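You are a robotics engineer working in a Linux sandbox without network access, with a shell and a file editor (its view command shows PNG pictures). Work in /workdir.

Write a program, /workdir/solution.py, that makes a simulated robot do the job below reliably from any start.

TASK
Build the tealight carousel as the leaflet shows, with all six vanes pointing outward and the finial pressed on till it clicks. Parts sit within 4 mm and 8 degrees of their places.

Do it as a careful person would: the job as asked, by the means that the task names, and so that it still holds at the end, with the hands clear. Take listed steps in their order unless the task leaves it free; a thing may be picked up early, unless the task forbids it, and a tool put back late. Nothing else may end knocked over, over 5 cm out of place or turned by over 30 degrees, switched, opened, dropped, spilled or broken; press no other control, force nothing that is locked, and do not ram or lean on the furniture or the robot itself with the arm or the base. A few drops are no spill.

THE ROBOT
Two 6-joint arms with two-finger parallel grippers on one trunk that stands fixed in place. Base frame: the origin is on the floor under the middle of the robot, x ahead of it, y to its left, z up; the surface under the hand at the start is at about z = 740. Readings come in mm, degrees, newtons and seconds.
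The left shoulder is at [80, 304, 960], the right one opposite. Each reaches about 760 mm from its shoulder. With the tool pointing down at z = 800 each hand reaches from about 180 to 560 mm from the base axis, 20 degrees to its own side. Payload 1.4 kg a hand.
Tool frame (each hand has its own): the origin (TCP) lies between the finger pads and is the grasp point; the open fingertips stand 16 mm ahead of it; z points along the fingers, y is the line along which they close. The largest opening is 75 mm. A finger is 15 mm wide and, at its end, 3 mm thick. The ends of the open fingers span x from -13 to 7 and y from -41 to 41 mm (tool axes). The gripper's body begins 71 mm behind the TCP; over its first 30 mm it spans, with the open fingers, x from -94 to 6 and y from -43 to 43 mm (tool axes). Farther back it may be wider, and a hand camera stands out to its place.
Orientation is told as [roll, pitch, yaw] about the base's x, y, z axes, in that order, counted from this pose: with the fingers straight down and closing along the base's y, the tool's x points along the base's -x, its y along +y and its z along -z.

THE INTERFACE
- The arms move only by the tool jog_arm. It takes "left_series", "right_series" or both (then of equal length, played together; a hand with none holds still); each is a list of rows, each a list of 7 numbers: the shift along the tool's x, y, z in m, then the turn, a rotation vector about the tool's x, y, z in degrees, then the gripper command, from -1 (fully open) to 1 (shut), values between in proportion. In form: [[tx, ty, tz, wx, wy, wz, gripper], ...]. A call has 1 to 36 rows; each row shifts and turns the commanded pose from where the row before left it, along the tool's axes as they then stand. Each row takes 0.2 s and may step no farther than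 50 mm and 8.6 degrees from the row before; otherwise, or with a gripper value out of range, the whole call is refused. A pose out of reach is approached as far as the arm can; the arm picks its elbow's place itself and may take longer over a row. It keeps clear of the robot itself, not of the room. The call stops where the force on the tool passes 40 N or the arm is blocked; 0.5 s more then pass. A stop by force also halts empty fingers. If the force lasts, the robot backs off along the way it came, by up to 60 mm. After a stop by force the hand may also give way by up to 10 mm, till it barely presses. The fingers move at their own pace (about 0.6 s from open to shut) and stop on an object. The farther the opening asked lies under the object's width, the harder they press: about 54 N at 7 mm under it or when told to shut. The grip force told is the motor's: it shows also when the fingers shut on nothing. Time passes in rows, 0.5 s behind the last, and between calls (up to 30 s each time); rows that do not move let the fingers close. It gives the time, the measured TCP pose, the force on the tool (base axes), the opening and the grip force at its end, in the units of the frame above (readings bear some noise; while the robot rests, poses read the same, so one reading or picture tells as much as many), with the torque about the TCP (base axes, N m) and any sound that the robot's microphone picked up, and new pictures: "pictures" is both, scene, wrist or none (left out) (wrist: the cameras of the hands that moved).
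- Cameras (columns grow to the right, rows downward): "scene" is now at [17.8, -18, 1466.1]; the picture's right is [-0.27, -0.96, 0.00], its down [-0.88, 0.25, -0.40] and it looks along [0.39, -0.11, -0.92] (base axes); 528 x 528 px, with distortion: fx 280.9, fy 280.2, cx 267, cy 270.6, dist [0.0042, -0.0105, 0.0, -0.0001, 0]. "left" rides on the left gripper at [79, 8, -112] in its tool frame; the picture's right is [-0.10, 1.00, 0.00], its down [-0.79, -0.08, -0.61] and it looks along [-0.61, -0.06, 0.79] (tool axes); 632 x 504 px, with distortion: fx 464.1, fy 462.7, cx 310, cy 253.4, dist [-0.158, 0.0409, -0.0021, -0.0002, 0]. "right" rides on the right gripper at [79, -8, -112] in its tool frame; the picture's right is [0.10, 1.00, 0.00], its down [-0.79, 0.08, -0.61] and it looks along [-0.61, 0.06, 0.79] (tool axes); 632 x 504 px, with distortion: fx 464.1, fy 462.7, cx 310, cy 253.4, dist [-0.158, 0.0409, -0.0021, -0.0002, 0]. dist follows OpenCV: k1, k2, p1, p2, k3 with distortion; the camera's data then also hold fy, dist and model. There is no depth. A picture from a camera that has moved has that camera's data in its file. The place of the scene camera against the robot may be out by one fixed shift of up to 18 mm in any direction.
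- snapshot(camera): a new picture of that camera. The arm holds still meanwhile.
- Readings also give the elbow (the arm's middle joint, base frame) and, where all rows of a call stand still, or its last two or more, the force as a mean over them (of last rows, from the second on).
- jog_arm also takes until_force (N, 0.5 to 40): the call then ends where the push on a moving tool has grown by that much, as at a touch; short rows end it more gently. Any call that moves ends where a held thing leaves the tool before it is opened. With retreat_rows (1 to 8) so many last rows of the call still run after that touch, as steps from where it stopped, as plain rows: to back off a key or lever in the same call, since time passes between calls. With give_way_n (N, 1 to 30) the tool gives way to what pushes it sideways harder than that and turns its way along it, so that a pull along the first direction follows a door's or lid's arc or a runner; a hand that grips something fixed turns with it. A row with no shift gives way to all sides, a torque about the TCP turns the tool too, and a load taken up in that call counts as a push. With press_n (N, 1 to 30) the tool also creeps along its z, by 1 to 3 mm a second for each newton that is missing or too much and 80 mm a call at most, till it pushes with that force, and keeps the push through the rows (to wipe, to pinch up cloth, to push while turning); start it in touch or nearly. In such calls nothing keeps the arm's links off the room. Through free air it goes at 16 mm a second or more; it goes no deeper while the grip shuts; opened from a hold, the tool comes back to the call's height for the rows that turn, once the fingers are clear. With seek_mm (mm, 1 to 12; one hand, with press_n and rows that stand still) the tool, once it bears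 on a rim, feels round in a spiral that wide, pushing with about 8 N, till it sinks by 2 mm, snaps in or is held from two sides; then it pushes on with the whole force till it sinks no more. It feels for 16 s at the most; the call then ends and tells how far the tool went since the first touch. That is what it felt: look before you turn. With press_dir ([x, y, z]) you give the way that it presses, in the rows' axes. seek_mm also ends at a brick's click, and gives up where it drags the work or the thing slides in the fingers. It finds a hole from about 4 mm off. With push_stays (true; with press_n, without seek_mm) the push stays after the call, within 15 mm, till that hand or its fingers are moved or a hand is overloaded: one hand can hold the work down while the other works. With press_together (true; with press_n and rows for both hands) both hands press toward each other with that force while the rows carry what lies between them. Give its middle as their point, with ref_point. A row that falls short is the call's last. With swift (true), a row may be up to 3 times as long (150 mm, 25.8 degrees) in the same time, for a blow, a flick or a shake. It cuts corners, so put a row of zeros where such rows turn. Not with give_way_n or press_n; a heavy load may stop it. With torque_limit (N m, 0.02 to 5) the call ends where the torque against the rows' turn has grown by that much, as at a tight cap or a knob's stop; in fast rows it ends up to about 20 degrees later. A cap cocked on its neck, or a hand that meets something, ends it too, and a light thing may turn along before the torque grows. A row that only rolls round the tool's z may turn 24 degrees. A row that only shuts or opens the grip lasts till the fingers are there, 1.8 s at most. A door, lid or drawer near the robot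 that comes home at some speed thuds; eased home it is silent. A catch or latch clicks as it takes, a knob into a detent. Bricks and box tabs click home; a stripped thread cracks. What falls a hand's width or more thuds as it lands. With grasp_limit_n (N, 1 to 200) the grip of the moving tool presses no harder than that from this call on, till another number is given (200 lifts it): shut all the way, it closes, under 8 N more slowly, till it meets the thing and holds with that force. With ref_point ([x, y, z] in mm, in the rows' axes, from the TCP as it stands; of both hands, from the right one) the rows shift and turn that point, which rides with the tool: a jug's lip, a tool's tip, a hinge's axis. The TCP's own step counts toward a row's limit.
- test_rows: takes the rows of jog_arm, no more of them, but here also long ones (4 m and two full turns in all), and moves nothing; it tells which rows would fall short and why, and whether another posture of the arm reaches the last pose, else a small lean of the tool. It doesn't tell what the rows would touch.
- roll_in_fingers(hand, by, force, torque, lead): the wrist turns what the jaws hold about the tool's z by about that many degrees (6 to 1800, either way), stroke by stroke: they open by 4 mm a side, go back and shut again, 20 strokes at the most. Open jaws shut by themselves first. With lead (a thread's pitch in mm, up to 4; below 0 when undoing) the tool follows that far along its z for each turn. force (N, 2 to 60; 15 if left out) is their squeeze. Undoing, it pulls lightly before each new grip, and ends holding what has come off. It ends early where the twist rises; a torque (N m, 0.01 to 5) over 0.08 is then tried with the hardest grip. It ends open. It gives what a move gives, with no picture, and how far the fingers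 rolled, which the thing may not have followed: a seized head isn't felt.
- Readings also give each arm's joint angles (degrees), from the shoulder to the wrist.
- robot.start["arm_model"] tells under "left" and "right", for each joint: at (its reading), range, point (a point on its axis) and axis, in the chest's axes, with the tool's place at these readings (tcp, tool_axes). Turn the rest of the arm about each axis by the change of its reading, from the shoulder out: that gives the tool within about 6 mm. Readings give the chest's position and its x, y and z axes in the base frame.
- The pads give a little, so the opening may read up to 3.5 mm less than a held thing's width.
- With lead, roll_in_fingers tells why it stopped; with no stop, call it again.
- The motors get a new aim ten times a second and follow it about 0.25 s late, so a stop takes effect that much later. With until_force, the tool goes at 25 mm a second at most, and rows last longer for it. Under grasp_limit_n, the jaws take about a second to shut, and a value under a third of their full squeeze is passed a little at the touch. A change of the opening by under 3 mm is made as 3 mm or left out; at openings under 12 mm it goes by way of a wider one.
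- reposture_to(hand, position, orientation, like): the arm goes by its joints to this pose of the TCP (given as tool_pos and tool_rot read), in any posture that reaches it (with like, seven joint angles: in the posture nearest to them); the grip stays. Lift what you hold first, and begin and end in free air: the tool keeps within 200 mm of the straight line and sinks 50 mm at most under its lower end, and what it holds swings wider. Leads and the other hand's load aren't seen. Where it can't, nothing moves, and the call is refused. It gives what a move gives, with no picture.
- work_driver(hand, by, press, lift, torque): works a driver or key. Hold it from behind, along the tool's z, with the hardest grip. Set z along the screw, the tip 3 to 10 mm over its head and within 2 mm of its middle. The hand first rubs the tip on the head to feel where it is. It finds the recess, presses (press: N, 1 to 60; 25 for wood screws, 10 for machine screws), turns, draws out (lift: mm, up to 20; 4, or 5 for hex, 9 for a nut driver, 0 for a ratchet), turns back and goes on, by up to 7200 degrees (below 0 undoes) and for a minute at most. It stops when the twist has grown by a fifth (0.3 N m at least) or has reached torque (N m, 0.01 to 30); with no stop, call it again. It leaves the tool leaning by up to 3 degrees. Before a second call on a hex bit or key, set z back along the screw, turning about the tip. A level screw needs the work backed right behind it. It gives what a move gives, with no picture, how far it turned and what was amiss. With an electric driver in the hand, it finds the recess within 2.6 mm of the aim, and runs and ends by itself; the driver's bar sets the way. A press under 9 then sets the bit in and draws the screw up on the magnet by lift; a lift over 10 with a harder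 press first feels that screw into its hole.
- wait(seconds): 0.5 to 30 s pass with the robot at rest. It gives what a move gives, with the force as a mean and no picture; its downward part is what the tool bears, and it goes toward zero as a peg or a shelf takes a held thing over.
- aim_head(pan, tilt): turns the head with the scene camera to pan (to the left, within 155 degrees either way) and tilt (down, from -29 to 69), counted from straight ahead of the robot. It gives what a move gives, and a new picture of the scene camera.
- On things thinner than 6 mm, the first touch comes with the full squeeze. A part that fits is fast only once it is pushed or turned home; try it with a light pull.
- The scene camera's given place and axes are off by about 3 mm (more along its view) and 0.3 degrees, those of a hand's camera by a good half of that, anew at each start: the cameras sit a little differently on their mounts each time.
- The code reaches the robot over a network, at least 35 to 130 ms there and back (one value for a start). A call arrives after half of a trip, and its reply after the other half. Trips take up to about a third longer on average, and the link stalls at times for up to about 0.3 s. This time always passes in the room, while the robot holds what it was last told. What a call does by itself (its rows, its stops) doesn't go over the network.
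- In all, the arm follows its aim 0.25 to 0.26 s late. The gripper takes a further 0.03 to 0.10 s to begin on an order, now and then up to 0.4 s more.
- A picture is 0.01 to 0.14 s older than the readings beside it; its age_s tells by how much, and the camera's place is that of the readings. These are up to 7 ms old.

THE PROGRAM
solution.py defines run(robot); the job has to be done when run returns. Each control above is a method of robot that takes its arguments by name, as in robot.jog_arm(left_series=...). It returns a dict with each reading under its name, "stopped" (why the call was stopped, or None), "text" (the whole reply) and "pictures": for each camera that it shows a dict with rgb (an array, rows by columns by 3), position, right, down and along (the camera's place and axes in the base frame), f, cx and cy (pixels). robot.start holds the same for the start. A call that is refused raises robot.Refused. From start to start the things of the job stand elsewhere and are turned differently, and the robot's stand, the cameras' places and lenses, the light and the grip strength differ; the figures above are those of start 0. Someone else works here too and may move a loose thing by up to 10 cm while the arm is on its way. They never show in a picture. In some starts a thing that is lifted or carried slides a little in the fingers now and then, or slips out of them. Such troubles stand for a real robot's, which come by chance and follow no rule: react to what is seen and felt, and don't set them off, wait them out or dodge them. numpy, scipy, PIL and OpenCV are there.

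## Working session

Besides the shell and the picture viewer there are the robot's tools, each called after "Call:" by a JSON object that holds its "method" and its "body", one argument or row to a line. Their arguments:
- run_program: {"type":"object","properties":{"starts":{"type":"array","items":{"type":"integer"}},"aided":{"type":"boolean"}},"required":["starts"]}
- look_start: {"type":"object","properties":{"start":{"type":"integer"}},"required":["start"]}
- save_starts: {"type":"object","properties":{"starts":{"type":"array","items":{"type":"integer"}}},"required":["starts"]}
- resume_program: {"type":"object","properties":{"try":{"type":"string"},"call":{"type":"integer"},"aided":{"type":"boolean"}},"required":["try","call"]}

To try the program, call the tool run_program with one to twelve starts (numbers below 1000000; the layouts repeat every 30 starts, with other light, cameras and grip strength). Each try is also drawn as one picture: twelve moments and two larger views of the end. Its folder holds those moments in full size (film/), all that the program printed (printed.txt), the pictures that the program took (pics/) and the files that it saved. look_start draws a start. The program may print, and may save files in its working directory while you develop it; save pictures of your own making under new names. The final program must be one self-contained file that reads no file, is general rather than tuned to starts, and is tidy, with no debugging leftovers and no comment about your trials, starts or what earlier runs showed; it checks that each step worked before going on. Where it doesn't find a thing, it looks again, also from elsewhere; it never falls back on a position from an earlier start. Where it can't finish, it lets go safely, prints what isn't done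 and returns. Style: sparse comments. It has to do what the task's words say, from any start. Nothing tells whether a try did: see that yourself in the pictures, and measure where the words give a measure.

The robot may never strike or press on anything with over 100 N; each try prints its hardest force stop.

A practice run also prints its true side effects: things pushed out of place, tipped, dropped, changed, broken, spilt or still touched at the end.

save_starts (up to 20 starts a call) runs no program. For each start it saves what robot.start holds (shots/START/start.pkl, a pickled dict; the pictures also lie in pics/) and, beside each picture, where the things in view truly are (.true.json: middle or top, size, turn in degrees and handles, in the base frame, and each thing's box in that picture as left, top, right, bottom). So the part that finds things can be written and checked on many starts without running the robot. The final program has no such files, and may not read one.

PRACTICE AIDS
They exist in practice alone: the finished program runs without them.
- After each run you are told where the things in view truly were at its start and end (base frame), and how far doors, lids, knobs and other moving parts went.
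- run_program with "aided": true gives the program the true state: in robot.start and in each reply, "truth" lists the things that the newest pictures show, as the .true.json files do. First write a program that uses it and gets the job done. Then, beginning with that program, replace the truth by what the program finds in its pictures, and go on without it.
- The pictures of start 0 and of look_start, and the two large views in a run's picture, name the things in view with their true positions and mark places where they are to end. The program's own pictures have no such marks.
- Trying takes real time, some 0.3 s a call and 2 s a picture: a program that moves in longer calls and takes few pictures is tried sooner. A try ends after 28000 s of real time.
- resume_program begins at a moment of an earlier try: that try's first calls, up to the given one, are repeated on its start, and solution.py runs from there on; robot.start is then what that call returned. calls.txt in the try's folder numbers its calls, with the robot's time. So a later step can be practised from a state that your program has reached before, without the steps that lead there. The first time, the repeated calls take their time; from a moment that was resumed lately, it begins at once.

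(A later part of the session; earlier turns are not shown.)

View /workdir/my/a.png

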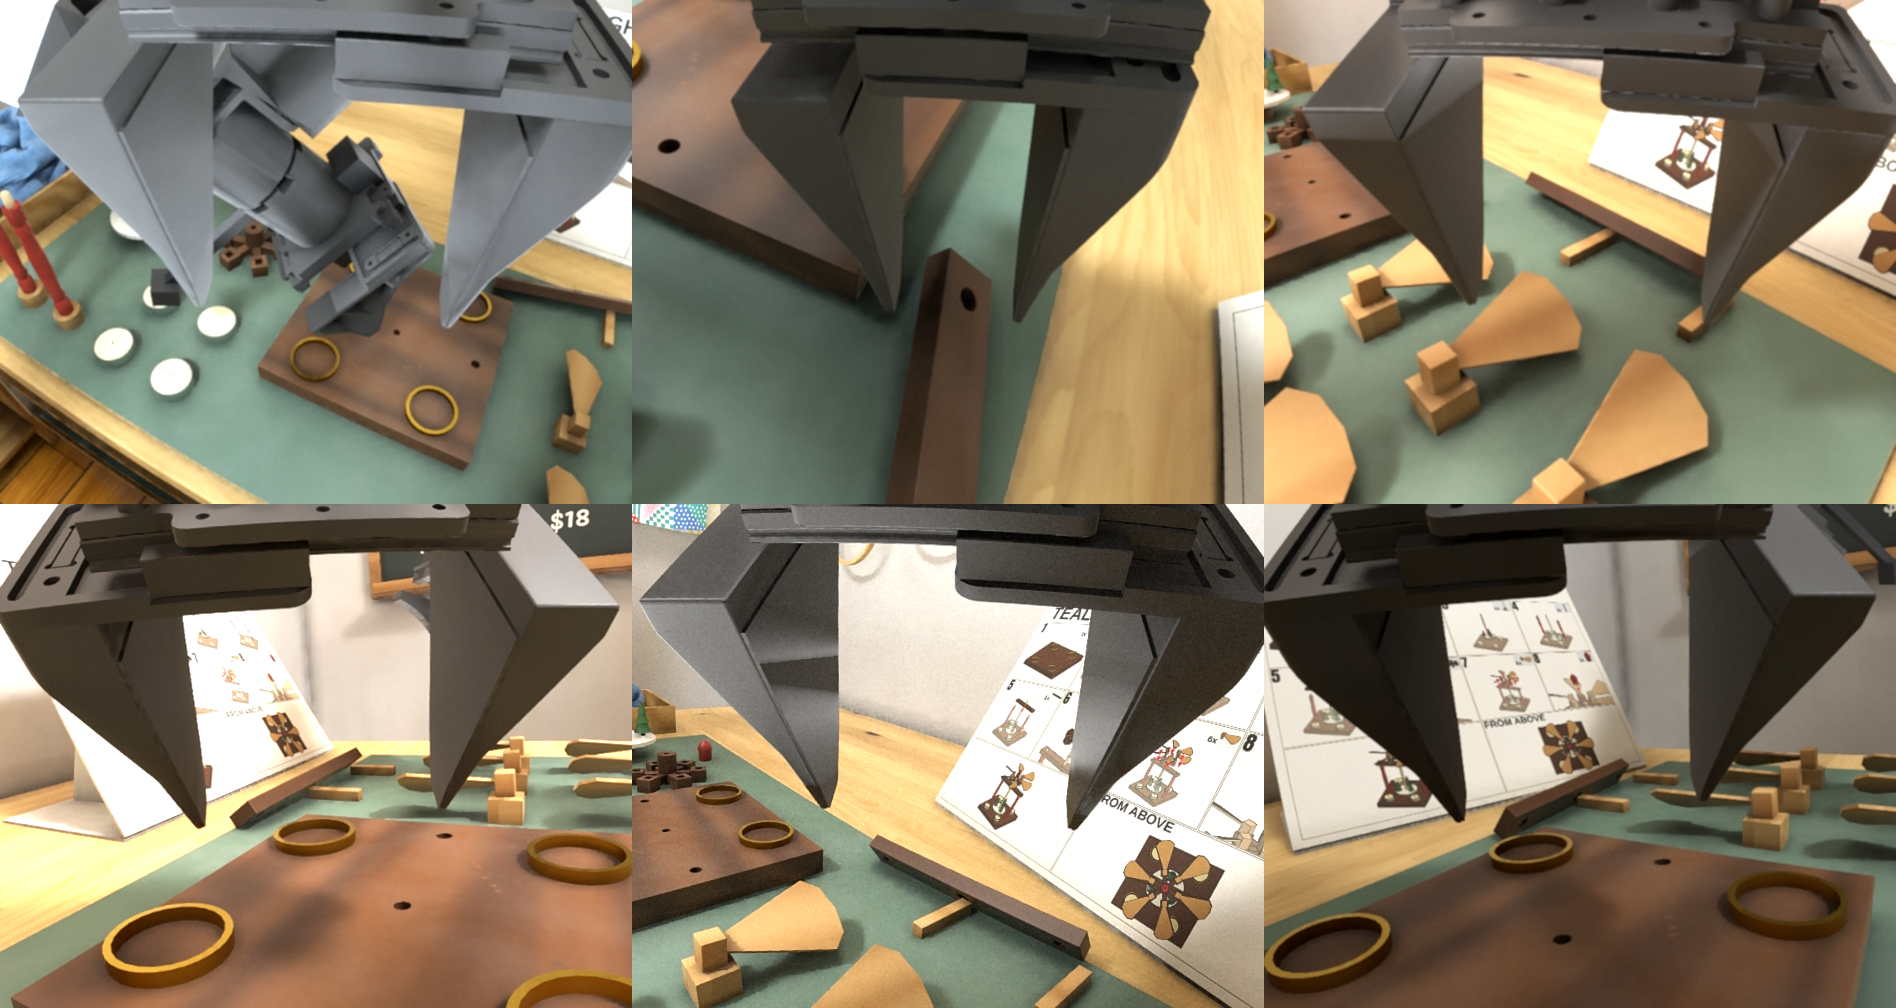

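```bash
cd /workdir; mkdir -p old/src039; cp src/*.py old/src039/; wc src/*.py; cat src/job.py
```

```text
   213   1266  10280 src/arm.py
   397   2484  20525 src/bench.py
   696   4119  35997 src/job.py
   154    691   5220 src/kin.py
   105    705   5946 src/paths.py
   188   1151   8369 src/shapes.py
   399   2770  21421 src/vision.py
  2152  13186 107758 total
HANDY = 25  # degrees left of the line from the right shoulder to the hub: there a vane is set in most easily
FINIAL_RIM = 10.9


class Grip:
    """How a kind of part is held: which point of the fingers meets it at what height, and from which sides."""

    def __init__(self, depths, height, width, leans, best, force=200, lift=30, hover=(70, 0), spare=26,
                 turns=range(0, 360, 10), offsets=(0,), sways=(0,)):
        self.width, self.force, self.lift, self.hover, self.opening = width, force, lift, hover, min(width + spare, 60)
        self.poses, self.costs = [], []
        for turn, lean, offset, sway, depth in itertools.product(turns, leans, offsets, sways, np.ravel(depths)):
            if depth + 0.3 * abs(sway) < 18:  # else the higher finger would miss the part
                pinch = shift(0, offset, height(lean) if callable(height) else height) @ pose(ry(sway))
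                self.poses.append(pinch @ pointing(turn, lean) @ shift(0.3 * (10 - depth), 0, -depth))
                self.costs.append(0.4 * abs(lean - best) + 0.5 * abs(sway) + 2.2 * (depth - np.min(depths)))
        self.poses, self.costs = np.array(self.poses), np.array(self.costs)

    def before(self, grasp, share=1.0):
        return shift(z=share * self.hover[1]) @ grasp @ shift(z=-share * self.hover[0])


def below(top):
    """The lowest grip on a long part that leaves its top clear of the gripper's body."""
    return lambda lean: top + 8 - 64 / math.cos(math.radians(lean))


GRIPS = {
    TEALIGHT: Grip(12, 13.8, 38, range(0, 45, 5), 10, force=25),
    TURNTABLE: Grip(2, below(PIN_TOP), 8.8, range(10, 65, 5), 15, lift=40),
    POST: Grip(2, 126, 14, range(10, 50, 5), 15, lift=40),
    BEAM: Grip((4, 6, 8, 10), 6, 26, range(-20, 45, 10), 10, hover=(50, 15), spare=15, turns=(-90, 90),
               offsets=(-30, -20, 20, 30), sways=range(-25, 26, 5)),
    HUB: Grip(7, 30, 22, range(0, 45, 5), 15),
    VANE: Grip(10, 13, 13, range(0, 45, 5), 15, lift=40, hover=(15, 45), turns=(0,)),
    FINIAL: Grip(7, 15, 19, range(10, 50, 5), 15),
}
PICKUPS = {
    **GRIPS,
    TURNTABLE: Grip(2, 125, 8.8, range(60, 85, 5), 60, lift=40),
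    POST: Grip((11, 13), 126, 14, range(55, 85, 5), 60, lift=40),
    BEAM: Grip(range(4, 15, 2), 6, 26, range(-20, 45, 10), 10, hover=(50, 15), spare=11, turns=(-90, 90),
               offsets=(-70, -50, -25, 25, 50, 70), sways=range(-25, 26, 5)),
    FINIAL: Grip((9, 11), 15, 19, range(55, 85, 5), 60),
}


def grip_for(part):
    return (PICKUPS if part.fallen else GRIPS)[part.kind]


class Seat:
    """Where a part belongs on another, the heights at which it has to pass a rim, and how it may be turned."""

    def __init__(self, kind, parent, local, gates, turns=range(0, 360, 10), guides=None, swing=None, tilts=(0,)):
        """Guides are the rods that make up the rim at each height; swing is the heading to leave the hub at."""
        self.kind, self.parent, self.local, self.gates = kind, parent, local, gates
        self.guides, self.swing = guides or {}, swing
        self.depth, self.middles = max(gates, default=0), {gate: np.array([0, 0, gate]) for gate in gates}
        self.turns = np.array([pose(ry(by) @ rz(turn)) for by in tilts for turn in turns])

    @property
    def pose(self):
        return self.local if self.parent is None else self.parent.pose @ self.local

    def offset(self, part):
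        return (inv(self.pose) @ part.pose)[:3, 3]

    def gauge(self, part):
        """Notes where the part has to be to pass each rim; rods that it already sits on don't count, as it drags them."""
        for gate, rods in self.guides.items():
            if all(self.offset(part)[2] > top + 2 for top in self.guides if self.guides[top] == rods):
                tips = [apply(inv(self.pose) @ rod.pose, (0, 0, BEAM_HEIGHT + gate)) for rod in rods]
                self.middles[gate] = np.r_[np.mean(tips, axis=0)[:2], gate]

    def rims(self):
        """Points that a camera should see while the part goes in."""
        centres = [(*self.offset(rod)[:2], gate) for gate, rods in self.guides.items() for rod in rods]
        centres = centres or [(0, 0, self.depth + self.kind.skin[:, 2].min())]
        return apply(self.pose, [rz(a) @ [14, 0, z] + at for at in centres for a in range(0, 360, 45) for z in (2, 12)])

    def swung(self, share=1.0):
        """The motion that turns the hub to its heading."""
        hub = self.parent.pose
        return hub @ spin(share * wrap(self.swing - heading(hub))) @ inv(hub)


class Job:
    def __init__(self, robot):
        self.robot = robot
        self.arms = [Arm(robot, side) for side in ("left", "right")]
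        self.arms[0].partner, self.arms[1].partner = self.arms[::-1]
        self.bench = Bench(self.arms)
        self.spots, self.shunned, self.doubted, self.unseen = [], [], [], []
        self.attempt, self.offers, self.random = 0, 0, np.random.default_rng(0)

    def note(self, *args):
        pass

    def travel(self, arm, goal):
        if np.abs(goal - arm.q).max() < 0.5:
            return
        path = Room(self.bench, arm).route(goal)
        if path is None:
            self.park(arm.partner)
            path = Room(self.bench, arm).route(goal)
        if path is None:
            raise Trouble(f"the {arm.side} arm finds no way")
        arm.follow(path)

    def visit(self, arm, goal):
        """Takes an empty hand to a posture from which it is to look."""
        self.travel(arm, goal)
        if arm.opening < WIDE_OPEN - 3:
            arm.fingers(WIDE_OPEN)

    def station(self, arm, inward, lean=10):
        """A posture high above the bench, swung so many degrees towards the other arm."""
        swing = inward if arm.side == "right" else -inward
        place = arm.chain.foot + rz(swing) @ [235, 0, 0]
        return arm.chain.ik(pointing(swing, lean, (place[0], place[1], self.bench.height + 290)))

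    def park(self, arm):
        goal = self.station(arm, -25)
        if np.abs(goal - arm.q).max() > 3:
            path = Room(self.bench, arm).route(goal)
            if path is None:
                raise Trouble(f"the {arm.side} arm finds no way back")
            arm.follow(path)

    def make_way(self, arm, poses):
        """Parks the other arm if it is near to these poses of the hand."""
        if Room(self.bench, arm).apart(*arm.balls(arm.joints_for(poses), WIDE_OPEN, arm.load())).min() < 35:
            self.park(arm.partner)

    def scan(self, arm, goal, doubtful=()):
        """Looks for missing parts from one posture, and returns the known ones that it saw; doubtful ones may be dropped."""
        bench = self.bench
        self.visit(arm, goal)
        fit = bench.look([arm], focus=doubtful)
        if bench.parts and not bench.sighted(fit, arm):
            return []
        seen = [part for part in bench.parts if bench.found(fit, part)]
        for part in doubtful:
            if bench.missed(fit, part) and part.loose:
                bench.lose(part)
        bench.discover(arm, fit.views[0][0])
        return seen or bench.parts[:1]

    def stations(self):
        left, right = self.arms
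        for lean, step in ((10, 0), (24, 12), (0, -12), (17, 6)):
            for arm, angles in ((right, (25, 0, -25, -48)), (left, (45, 20, -5))):
                for angle in angles:
                    yield arm, self.station(arm, angle + step, lean)

    def survey(self):
        """Looks over the bench with both hands until every part has been seen from two places."""
        bench, sure = self.bench, set()
        for number, (arm, goal) in enumerate(self.stations()):
            seen = self.scan(arm, goal, [part for part in bench.parts if part not in sure])
            if seen:
                sure.update(seen)
                bench.regauge(arm)
            self.note('survey', arm.side, goal[0], [k.name for k in self.bench.missing()], [p.kind.name for p in bench.parts if p not in sure])
            if not bench.missing() and (sure.issuperset(bench.parts) or number > 12):
                return bench.measure_area()
        raise Trouble("not found: " + ", ".join(kind.name for kind in bench.missing()))

    def glance(self, arm, goal):
        try:
            self.scan(arm, goal)
        except Trouble:
            arm.resync(0)

    def search(self, near):
        """Looks for a lost part, first around the place where it was last known."""
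        bench = self.bench
        ring = np.array([rz(a) @ [70, 0, 0] + [near[0], near[1], bench.height + 30] for a in range(0, 360, 45)])
        free = sorted((arm for arm in self.arms if not arm.held), key=lambda arm: np.linalg.norm(arm.pose[:3, 3] - near))
        eye = None
        for arm in free * 2:
            goal = Room(bench, arm).viewpoint(ring, eye, (340, 420)) if bench.missing() else None
            if goal is not None:
                self.glance(arm, goal)
                eye = arm.eye
        for arm, goal in self.stations():
            if arm in free and bench.missing():
                self.glance(arm, goal)
        if bench.missing():
            raise Trouble("not found again: " + ", ".join(kind.name for kind in bench.missing()))

    def review(self, parts):
        """Looks at the parts from other sides until each has been found, and returns those that haven't."""
        bench, eye = self.bench, None
        for arm in [arm for arm in self.arms if not arm.held] * 2:
            points = np.vstack([apply(part.pose, part.kind.sparse[::6]) for part in parts])
            goal = Room(bench, arm).viewpoint(points, arm.eye if eye is None else eye, (270, 340, 420))
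            if goal is not None:
                self.visit(arm, goal)
                fit, eye = bench.look([arm], parts), arm.eye
                parts = [part for part in parts if not bench.found(fit, part)]
            if not parts:
                break
        return parts

    def ease(self, arm, poses):
        """The cost of each series of hand poses for the arm's joints; infinite where one is out of reach."""
        q = arm.joints_for(poses)
        margin = np.minimum(arm.chain.margin(q), arm.camera_gap(q) + 2).reshape(poses.shape[:-2]).min(0)
        q = q.reshape(*poses.shape[:-2], 6)
        strain = np.maximum(20 - margin, 0) + 0.7 * np.maximum(58 - q[..., 2].min(0), 0)
        return np.where(margin > 4, strain + 0.12 * (np.abs(q[0, ..., 5]) + np.abs(q[0, ..., 4] - 90)), np.inf)

    def clear(self, room, poses, opening):
        q = room.arm.joints_for(poses[:3])
        return room.clearance(np.vstack([q, (q[0] + q[1:]) / 2]), opening).min()

    def placings(self, seat, grasps):
        """For each turn in the seat and each grasp: the hand's pose when seated, hovering, drawn back and swung round."""
        seated = (seat.pose @ seat.turns)[:, None] @ grasps
        poses = [seated, shift(z=seat.depth + 24) @ seated, seated @ shift(z=-40)]
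        return np.array(poses if seat.swing is None else poses + [seat.swung() @ T for T in poses[::2]])

    def choose_grasp(self, part, seat, at=None):
        """The cost, arm and grasp that suit both the part's place and its seat best, or None."""
        grip, options = grip_for(part) if at is None else GRIPS[part.kind], []
        grasps = (part.pose if at is None else at) @ grip.poses
        picks = np.array([grasps, shift(z=grip.lift) @ grasps, grip.before(grasps)])
        shunned = sum(20 * (np.linalg.norm((grasps - T)[:, :3] * [40, 40, 40, 1], axis=(1, 2)) < 18) for T in self.shunned)
        for arm in self.arms:
            costs = self.ease(arm, picks) + grip.costs + shunned + 3 * max(self.attempt - 1, 0) * self.random.random(len(grasps))
            usable = np.nonzero(np.isfinite(costs))[0]
            if len(usable):
                places = self.placings(seat, grip.poses[usable])
                totals = self.ease(arm, places) + costs[usable]
                room = Room(self.bench, arm, [part], alone=True)
                options += [(totals[t, k], room, usable[k], places[:, t, k]) for t, k in zip(*np.nonzero(np.isfinite(totals)))]
        best, gaps, tried = None, {}, 0
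        for cost, room, k, places in sorted(options, key=lambda option: option[0]):
            if tried > 250 or (best and best[0] < cost):
                break
            if (room, k) not in gaps:
                gaps[room, k] = self.clear(room, picks[:, k], grip.opening)
            if gaps[room, k] > 0:
                tried += 1
                gap = min(gaps[room, k], self.clear(room, places, grip.width + 12))
                if gap > 0 and (best is None or cost + 2 * max(6 - gap, 0) < best[0]):
                    best = cost + 2 * max(6 - gap, 0), room.arm, grip.poses[k]
        return best

    def choose_turn(self, arm, seat):
        """The cost, turn in the seat and hand poses that suit the held part best, or None."""
        places = self.placings(seat, inv(arm.held.local)[None])[:, :, 0]
        costs, room = np.minimum(self.ease(arm, places), 100), Room(self.bench, arm, alone=True)
        margins = arm.chain.margin(arm.joints_for(places).reshape(len(places), -1, 6)).min(0)
        options = []
        for k in np.nonzero(margins > -2)[0]:
            gap = self.clear(room, places[:, k], arm.opening + 12)
            if gap > -6:
                options.append((costs[k] + 3 * max(8 - gap, 0) + 5 * max(4 - margins[k], 0), seat.turns[k], places[:, k]))
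        return min(options, key=lambda option: option[0], default=None)

    def halts(self, seat):
        """Free places on the bench where a part for the seat can be set down and gripped anew."""
        kind, bench, turns = seat.kind, self.bench, [heading(turn) for turn in seat.turns]
        if kind.holder:
            taken = [part.pose[:2, 3] for part in bench.all(kind) if part.loose]
            free = [holder for holder in bench.all(kind.holder) if all(math.dist(holder.pose[:2, 3], at) > 10 for at in taken)]
            gates, tilts = {VANE: ([15.6], [0]), BEAM: ([], range(-16, 17, 8))}.get(kind, ([14], [0]))
            return [Seat(kind, holder, np.eye(4), gates, turns, tilts=tilts) for holder in free]
        level = [spot for spot in self.spots if abs(spot[2, 3] - bench.height - kind.standing[2, 3]) < 4]
        return [Seat(kind, None, spot, [], turns) for spot in level if bench.vacant(kind, spot)]

    def detour(self, part, seat):
        """Sets a part down where it can be gripped in a way that suits the seat; tells if there is such a place."""
        options = []
        for halt in self.halts(seat):
            first = self.choose_turn(part.parent, halt) if part.held else self.choose_grasp(part, halt)
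            second = first and self.choose_grasp(part, seat, halt.pose)
            if second:
                options.append((first[0] + second[0], first, halt))
< truncated lines 292-413 >
...ouble(f"the {part.kind.name}'s seat is out of reach")
        _, turn, poses = choice
        self.make_way(arm, poses)
        self.travel(arm, arm.joints_for(shift(z=4) @ poses[1]))
        foot = part.kind.sparse[np.linalg.norm(part.kind.sparse, axis=1) < 25]
        eyes = self.watch(arm, np.vstack([seat.rims(), apply(part.pose, foot)]), poses)
        self.inspect(eyes, seat)
        self.note('hover', offset_of(part, seat), len(eyes))
        try:
            self.insert(arm, seat, turn, eyes)
        except Trouble:
            if not arm.snapped:
                raise
        self.let_go(arm, seat, turn, eyes)
        for _ in range(2):
            if part.seated and part.kind is not FINIAL and part.askew and not self.review([part]) and part.askew:
                self.take_again([part], seat.swing, push=True)
        return part

    def insert(self, arm, seat, turn, eyes):
        """Taps the part lightly on each rim, correcting by sight, until it has slipped past; then lowers it home."""
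        part, taps, plunge, arm.snapped = arm.held, 0, 3.5, False

        def hand(offset):
            return self.hand_at(arm, seat, turn, offset)

        seat.gauge(part)
        while True:
            height = seat.offset(part)[2]
            ahead = [gate for gate in seat.gates if height > gate - 1.6]
            if not ahead:
                break
            if taps > 6 + 3 * len(seat.gates):
                raise Trouble(f"the {part.kind.name} doesn't go in")
            gate = ahead[0]
            room = min([23] + [passed - gate - 7 for passed in seat.gates if passed > gate])
            if gate < seat.depth and height > gate + room:
                self.sink(arm, seat, turn, seat.middles[gate] + [0, 0, room - 4])
                self.inspect(eyes, seat, True)
                seat.gauge(part)
            arm.reach(hand(seat.middles[gate] + [0, 0, 6]), hand(seat.middles[gate] + [0, 0, room]), 1.3, part.local[:3, 3], 3)
            self.inspect(eyes, seat, height < gate + 3 or gate < seat.depth)
            seat.gauge(part)
            self.note('poised', gate, offset_of(part, seat), seat.middles[gate])
            aim = seat.middles[gate] + rz(137 * taps) @ [0.6 * (taps > len(seat.gates)), 0, 0]
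            arm.approach(hand(aim), hand(aim + [0, 0, 14]), part.local[:3, 3], True, plunge / 14)
            self.note('tap', seat.offset(part) - aim, arm.force)
            self.inspect(eyes, seat, True)
            self.note('seen', gate, offset_of(part, seat), seat.middles[gate])
            taps, plunge = taps + 1, min(plunge + 1.5, 7) if seat.offset(part)[2] > gate + 0.7 else max(plunge - 0.5, 3.5)
        snaps = part.kind is FINIAL and seat.parent is not None
        for push in (1.5, 4, 7):
            self.sink(arm, seat, turn, (0, 0, 0), push)
            self.inspect(eyes, seat, True)
            self.note('sunk', offset_of(part, seat))
            if seat.offset(part)[2] < (4.5 if snaps else 1.5):
                break
        else:
            if seat.offset(part)[2] > 0.6 * min(seat.gates, default=8):
                raise Trouble(f"the {part.kind.name} doesn't go home")
        if snaps:
            if not arm.snapped and not arm.press(part.local[:3, 3], range(8, 45, 4)):
                raise Trouble("the finial doesn't click")
            self.bench.look(eyes, self.bench.frame_parts())

    def sink(self, arm, seat, turn, goal, push=0.0):
        """Lowers the part in steps as long as it follows, aiming at last so far below the goal."""
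        part = arm.held
        for _ in range(14):
            before = seat.offset(part)[2]
            arm.line(self.hand_at(arm, seat, turn, (*goal[:2], max(before - 8, goal[2]) - push)), pace=3, free=False)
            now = seat.offset(part)
            self.note('sink', now, arm.force)
            if now[2] < goal[2] + 1 or now[2] > before - 1:
                break

    def upright(self, swing):
        """The hub's pose at a heading when the frame doesn't lean."""
        base = self.bench.all(BASE)[0].pose
        return base @ shift(z=HOLE_FLOOR + SHOULDER) @ spin(swing - heading(base))

    def square(self, swing):
        """The nearest heading of the hub at which its spokes lie as the leaflet shows them."""
        return swing + wrap(heading(self.bench.all(BASE)[0].pose) + 30 - swing, 60)

    def drift(self):
        """How far the turntable has been dragged round from the way that the leaflet shows it."""
        return wrap(heading(self.bench.all(TURNTABLE)[0].pose) - heading(self.bench.axes), 120)

    def trim(self, hub):
        """The heading to turn the hub to by the finial, which takes the turntable along."""
        now = heading(hub.pose)
        return now + np.clip(self.square(now - self.drift()) - now, -30, 30)

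    def stray(self, hub, swing):
        """How far the hub has to go sideways and to turn to stand upright at a heading."""
        return (self.upright(swing) - hub.pose)[:3, 3] * [1, 1, 0], wrap(swing - heading(hub.pose))

    def steer(self, arm, seat, eyes):
        """With a part held in the hub, turns the hub to its heading and stands the frame upright."""
        hub = seat.parent
        for _ in range(4):
            lean, by = self.stray(hub, seat.swing)
            self.note('STEER', lean, by, offset_of(arm.held, seat), truly(self.robot))
            if seat.kind is VANE:
                lean[2] = 1 - seat.offset(arm.held)[2]  # a vane that bears on the hub would tip it
            if np.linalg.norm(lean[:2]) < 2 and lean[2] > -1.3 and abs(by) < 2:
                return
            centre = hub.pose[:3, 3]
            righting = pose((self.upright(seat.swing) @ inv(hub.pose @ spin(by)))[:3, :3], centre + lean) @ shift(*-centre)
            poses = [righting @ seat.swung(share) @ arm.pose for share in np.linspace(0, 1, int(abs(by) / 10) + 2)[1:]]
            arm.follow(arm.joints_for(np.array(poses)), pace=6, free=False)
            self.bench.repose(hub, hub.local @ spin(by))
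            if self.bench.missed(self.bench.look(eyes, self.bench.frame_parts()), hub):
                return

    def let_go(self, arm, seat, turn, eyes):
        part, bench = arm.held, self.bench
        if seat.swing is not None:
            with contextlib.suppress(Trouble):
                self.steer(arm, seat, eyes)
        arm.held = None
        part.attach(seat.parent, seat.local @ spin(heading(turn)))
        if part.seated and seat.parent.kind not in KINDS:
            part.attach(None, part.pose)
        arm.fingers(arm.opening + 14)
        arm.line(arm.pose @ shift(z=-40), pace=8)
        fit = bench.look(eyes, [part, *(bench.frame_parts() if part.wobbly else ())])
        self.note('END', offset_of(part, seat), fit.match(part), truly(self.robot))
        if not bench.found(fit, part) and self.review([part]):
            bench.lose(part)
            raise Trouble(f"the {part.kind.name} has left its seat")

    def take_again(self, parts, swing, push=False):
        """Grips the handiest of some seated parts anew, to push it home or to steer the hub with it."""
        options = []
        for part in parts:
            seat = Seat(part.kind, part.parent, shift(*part.home) @ spin(heading(part.local)), [], (0,), swing=swing)
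            choice = self.choose_grasp(part, seat)
            options += [(*choice, part, seat)] if choice else []
        self.note('AGAIN', [part.kind.name for part in parts], len(options), swing)
        if options:
            _, arm, grasp, part, seat = min(options, key=lambda option: option[0])
            poses = self.placings(seat, grasp[None])[:, 0, 0]
            self.make_way(arm, poses)
            self.travel(arm, arm.joints_for(GRIPS[part.kind].before(part.pose @ grasp)))
            eyes = self.watch(arm, seat.rims(), poses)
            self.grab(part, arm, grasp)
            if push:
                self.insert(arm, seat, np.eye(4), eyes)
            self.let_go(arm, seat, np.eye(4), eyes)

    def withdraw(self):
        """Gets both hands clear of the parts after a step has gone wrong."""
        for arm in self.arms:
            if arm.held and not arm.holds(arm.held):
                self.bench.lose(arm.held)
            if not arm.held and arm.grip > 0.9:
                arm.fingers(arm.opening + 16)
            for _ in range(5):
                if Room(self.bench, arm, alone=True).gaps(arm.q, load=arm.load())[0, 0] > 20:
                    break
                arm.line(shift(z=25) @ arm.pose if arm.held else shift(z=10) @ arm.pose @ shift(z=-25), pace=6)

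    def recover(self):
        self.withdraw()
        doubted, self.doubted = self.doubted, []
        if doubted:
            self.review(doubted)
        if self.bench.missing():
            self.search(self.bench.lost_at)

    def persist(self, step, *args):
        """Does a step, starting it afresh whenever it goes wrong."""
        for self.attempt in range(9):
            try:
                if self.attempt:
                    self.recover()
                return step(*args)
            except Trouble as trouble:
                self.note('TROUBLE', trouble)
                last = trouble
        raise last

    def fit(self, seat):
        return self.place(self.fetch(seat), seat)

    def fit_vane(self, hub, handy):
        """Sets a vane in the free socket that lies nearest to the handy bearing, and swings the next socket there."""
        vanes = [vane for vane in self.bench.all(VANE) if vane.seated]
        free = [turn for turn in range(0, 360, 60) if all(abs(wrap(heading(vane.local) - turn)) > 30 for vane in vanes)]
        if not free:
            return
        turn = min(free, key=lambda turn: abs(wrap(heading(hub.pose) + turn + 10 - handy)))
        off = wrap(heading(hub.pose) + turn - handy)
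        if vanes and abs(off) > (10 if self.attempt > 1 else 30) and not any(arm.held for arm in self.arms):
            return self.take_again(vanes, heading(hub.pose) - np.clip(off, -45, 45))
        swing = handy - turn - 60 if len(free) > 1 else self.square(handy - turn - 22 - self.drift()) + self.drift()
        self.fit(Seat(VANE, hub, spin(turn) @ shift(SOCKET_RADIUS, 0, SOCKET_TOP), [15.6], (0,), swing=swing))

    def verify(self, hub, finial):
        """Looks the carousel over with the hands clear, and rights it by the finial if it leans."""
        for again in (True, True, False):
            for arm in self.arms:
                self.park(arm)
            self.unseen = self.review([part for part in self.bench.parts if part.seated])
            swing = self.trim(hub)
            lean, by = self.stray(hub, swing)
            self.note('VERIFY', lean, by, self.drift(), [p.kind.name for p in self.unseen], [p.kind.name for p in self.bench.parts if p.seated and p.askew], truly(self.robot))
            if not again or (np.linalg.norm(lean) < 3 and abs(by) < 5):
                break
            self.take_again([finial], swing)

    def put_back(self, arm):
        """Sets a held part down in a free holder or on a place that it came from."""
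        halts = self.halts(Seat(arm.held.kind, None, np.eye(4), [], range(0, 360, arm.held.kind.period or 10)))
        halts = [halt for halt in halts if self.choose_turn(arm, halt)]
        if halts:
            self.place(arm, halts[0])

    def lay_down(self, arm):
        """Lowers a held part to a bare piece of the bench and lets go of it."""
        bench, room = self.bench, Room(self.bench, arm, alone=True)
        low, high = bench.extent
        spots = apply(bench.axes, self.random.uniform(low, high, (300, 3)))
        poses = np.tile(arm.pose, (len(spots), 1, 1))
        poses[:, :3, 3] = spots
        poses[:, 2, 3] = bench.height + 1 + arm.pose[2, 3] - apply(arm.pose, arm.load())[:, 2].min()
        q = arm.joints_for(poses)
        best = poses[np.argmax(np.minimum(room.gaps(q, load=arm.load())[:, 0], 4 * arm.chain.margin(q)))]
        self.travel(arm, arm.joints_for(shift(z=60) @ best))
        arm.line(best, pace=5, free=False)
        part, arm.held = arm.held, None
        part.attach(None, part.pose)
        arm.fingers(arm.opening + 14)
        arm.line(shift(z=60) @ arm.pose, pace=8)

    def finish(self):
        """Lets go of whatever is still held, and clears the hands."""
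        for arm in self.arms:
            for step in (self.put_back, self.lay_down, self.park, self.park):
                with contextlib.suppress(Trouble, self.robot.Refused):
                    self.withdraw()
                    if arm.held or step == self.park:
                        step(arm)

    def undone(self):
        """What is left to do."""
        notes = []
        for kind in KINDS[1:]:
            good = [part for part in self.bench.all(kind) if part.seated and not part.askew and part not in self.unseen]
            if len(good) < kind.count:
                notes.append(f"{kind.name}: {len(good)} of {kind.count} in place")
        return notes

    def build(self):
        """Follows the leaflet, and yields the name of each step before it begins."""
        if not self.bench.parts:
            yield "finding the parts"
            self.survey()
        bench = self.bench
        base = bench.all(BASE)[0]

        def put(kind, parent, local, *args, **options):
            for part in bench.all(kind):
                if part.seated and np.allclose(part.home, local[:3, 3], atol=1):
                    return part
            return self.persist(self.fit, Seat(kind, parent, local, *args, **options))

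        yield "tealights"
        for x, y in sorted(RINGS, key=lambda at: -apply(base.pose, (*at, 0))[0]):
            put(TEALIGHT, base, shift(x, y, SLAB), [6.2])
        yield "turntable"
        turntable = put(TURNTABLE, base, shift(z=HOLE_FLOOR), [14], heading(bench.axes) - heading(base.pose) + np.arange(0, 360, 120))
        yield "posts"
        sides = sorted((-POST_SPAN, POST_SPAN), key=lambda y: apply(base.pose, (0, y, 0))[1])
        posts = [put(POST, base, shift(0, y, HOLE_FLOOR), [14]) for y in sides]
        yield "beam"
        guides = {PIN_TOP - BEAM_HEIGHT: [turntable], SHOULDER - BEAM_HEIGHT: [turntable], TENON: posts}
        put(BEAM, base, shift(z=HOLE_FLOOR + BEAM_HEIGHT), list(guides), (0, 180), guides)
        yield "hub"
        x, y, _ = base.pose[:3, 3] - self.arms[1].chain.foot
        handy = math.degrees(math.atan2(y, x)) + HANDY
        hub = put(HUB, turntable, shift(z=SHOULDER), [PIN_TOP - SHOULDER], handy - heading(turntable.pose) + np.arange(0, 360, 60))
        yield "vanes"
        for _ in range(14):
            self.persist(self.fit_vane, hub, handy)
        if not all(vane.seated for vane in bench.all(VANE)):
            raise Trouble("the free sockets can't be brought within reach")
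        yield "finial"
        finial = put(FINIAL, hub, shift(z=HUB_HEIGHT), [FINIAL_RIM], swing=self.trim(hub))
        yield "last look"
        self.persist(self.verify, hub, finial)
```

```bash
cd /workdir; sed -n 290,416p src/job.py
```

```text
        for arm in self.arms:
            if arm.held and not ((self.offers > 2 or not self.choose_turn(arm, seat)) and self.detour(arm.held, seat)):
                return arm
        for _ in range(2):
            loose = [part for part in self.bench.all(seat.kind) if part.loose]
            choices = [(*choice, part) for part in loose for choice in [self.choose_grasp(part, seat)] if choice]
            if choices:
                _, arm, grasp, part = min(choices, key=lambda choice: choice[0])
                return self.lift(self.grab(part, arm, grasp))
            if not any(self.detour(part, seat) for part in loose):
                break
        if seat.kind is BEAM and loose and loose[0].fallen:
            self.rake(loose[0])
        raise Trouble(f"the {seat.kind.name} can't be reached")

    def rake(self, beam):
        """Draws a fallen beam nearer with the fingertips, which also topples it if it stands on its narrow side."""
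        arm = min(self.arms, key=lambda arm: np.linalg.norm(arm.chain.foot - beam.pose[:3, 3]))
        across = spin(wrap(np.angle(beam.pose[:3, 1] @ [1, 1j, 0], deg=True) - 90, 180))
        far, _, top = np.abs(across.T @ beam.pose)[:3, :3] @ [13, 0, 6]
        room, options = Room(self.bench, arm, [beam], alone=True), []
        for offset, lean, stroke in itertools.product(range(-50, 51, 25), range(0, 40, 5), (24, 34, 44)):
            start = shift(*apply(beam.pose, (0, offset, 6))) @ across @ pointing(0, lean, (far + 8, 0, top - 7)) @ shift(-7, 0, -16)
            pull = shift(*-stroke * across[:3, 0])
            poses = np.array([start, shift(z=45) @ start, shift(z=2) @ pull @ start])
            cost = self.ease(arm, poses[:, None])[0] + 0.2 * abs(offset) + 0.4 * lean - stroke
            if np.isfinite(cost) and self.clear(room, poses, 45) > 0:
                skin = apply(shift(*8 * across[:3, 0]) @ pull @ beam.pose, BEAM.sparse)
                options.append((cost + 3 * np.sum(room.tree.query(skin)[0] < 3), poses))
        self.note('RAKE', len(options), far, top)
        if options:
            start, above, end = min(options, key=lambda option: option[0])[1]
            arm.fingers(45)
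            self.make_way(arm, np.array([start, above, end]))
            self.travel(arm, arm.joints_for(above))
            self.check(arm, beam)
            arm.reach(start, shift(z=20) @ start, 2)
            arm.line(end, pace=4, free=False)
            arm.line(shift(z=45) @ end, pace=8)
            self.bench.lose(beam)

    def check(self, arm, part):
        """Looks at a part that is about to be gripped."""
        fit = self.bench.look([arm], focus=[part])
        self.bench.refind(fit)
        if part.loose and part in self.bench.parts and self.bench.missed(fit, part):
            self.bench.part_from_holder(part)
            self.bench.lose(part)
        if part not in self.bench.parts or self.bench.missed(fit, part):
            raise Trouble(f"the {part.kind.name} is not where it was")
        if self.bench.astray(fit, 0.55):
            raise Trouble(f"the {arm.side} hand has lost its bearings")

    def grab(self, part, arm, grasp):
        grip = grip_for(part)
        self.note('GRASP', part.kind.name, arm.side, tilt(grasp @ pose(DOWN)), heading(part.pose @ grasp @ pose(DOWN)))
        self.shunned.append(part.pose @ grasp)
        arm.fingers(grip.opening)
        self.make_way(arm, np.array([part.pose @ grasp, shift(z=grip.lift) @ part.pose @ grasp, grip.before(part.pose @ grasp)]))
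        self.travel(arm, arm.joints_for(grip.before(part.pose @ grasp)))
        self.check(arm, part)
        arm.line(grip.before(part.pose @ grasp, 0.4))
        self.check(arm, part)
        for _ in range(4):
            free = arm.reach(part.pose @ grasp, grip.before(part.pose @ grasp, 0.35), 1.6)
            self.check(arm, part)
            miss = (arm.pose - part.pose @ grasp)[:3, 3]
            there = np.linalg.norm(miss) < 3 and miss[2] > -2
            if there or not free:
                break
        if not there:
            raise Trouble(f"the hand doesn't get to the {part.kind.name}")
        local, place = inv(arm.pose) @ part.pose, shift(*part.pose[:3, 3]) @ spin(heading(part.pose))
        arm.fingers(0, grasp_limit_n=grip.force)
        self.note('opening', arm.opening, miss)
        if not arm.holds(part) or arm.opening > grip.width + 5:
            raise Trouble(f"the fingers missed the {part.kind.name}")
        self.shunned, self.offers = [], 0
        if part.loose and not part.kind.holder:
            self.spots.append(place)
        self.bench.part_from_holder(part)
        local[1, 3] -= apply(local, grasp[:3, 3])[1]
        arm.held = part
        part.attach(arm, local)
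        return arm

    def lift(self, arm):
        arm.line(shift(z=GRIPS[arm.held.kind].lift) @ arm.pose, pace=6)
        self.bench.look([arm])
        return arm

    def watch(self, arm, points, poses):
        """Brings the other hand's camera to where it sees the points from the side, clear of these hand poses."""
        other = arm.partner
        goal = Room(self.bench, other, ahead=arm.joints_for(poses)).viewpoint(points, arm.eye)
        if goal is None:
            return [arm]
        if np.abs(goal - other.q).max() > 3:
            self.visit(other, goal)
        return [arm, other]

    def hand_at(self, arm, seat, turn, offset):
        return seat.pose @ shift(*offset) @ turn @ inv(arm.held.local)

    def inspect(self, eyes, seat, touched=False):
        fit = self.bench.look(eyes, self.bench.frame_parts() if touched else (), [seat.parent] if seat.parent else [])
        if seat.parent and self.bench.missed(fit, seat.parent):
            self.doubted = [seat.parent]
            raise Trouble(f"the {seat.parent.kind.name} is not where it was")

    def place(self, arm, seat):
        part, choice = arm.held, self.choose_turn(arm, seat)
        self.offers += 1
        if not choice:
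            raise Trouble(f"the {part.kind.name}'s seat is out of reach")
        _, turn, poses = choice
        self.make_way(arm, poses)
        self.travel(arm, arm.joints_for(shift(z=4) @ poses[1]))
        foot = part.kind.sparse[np.linalg.norm(part.kind.sparse, axis=1) < 25]
        eyes = self.watch(arm, np.vstack([seat.rims(), apply(part.pose, foot)]), poses)
        self.inspect(eyes, seat)
        self.note('hover', offset_of(part, seat), len(eyes))
        try:
            self.insert(arm, seat, turn, eyes)
        except Trouble:
            if not arm.snapped:
                raise
```

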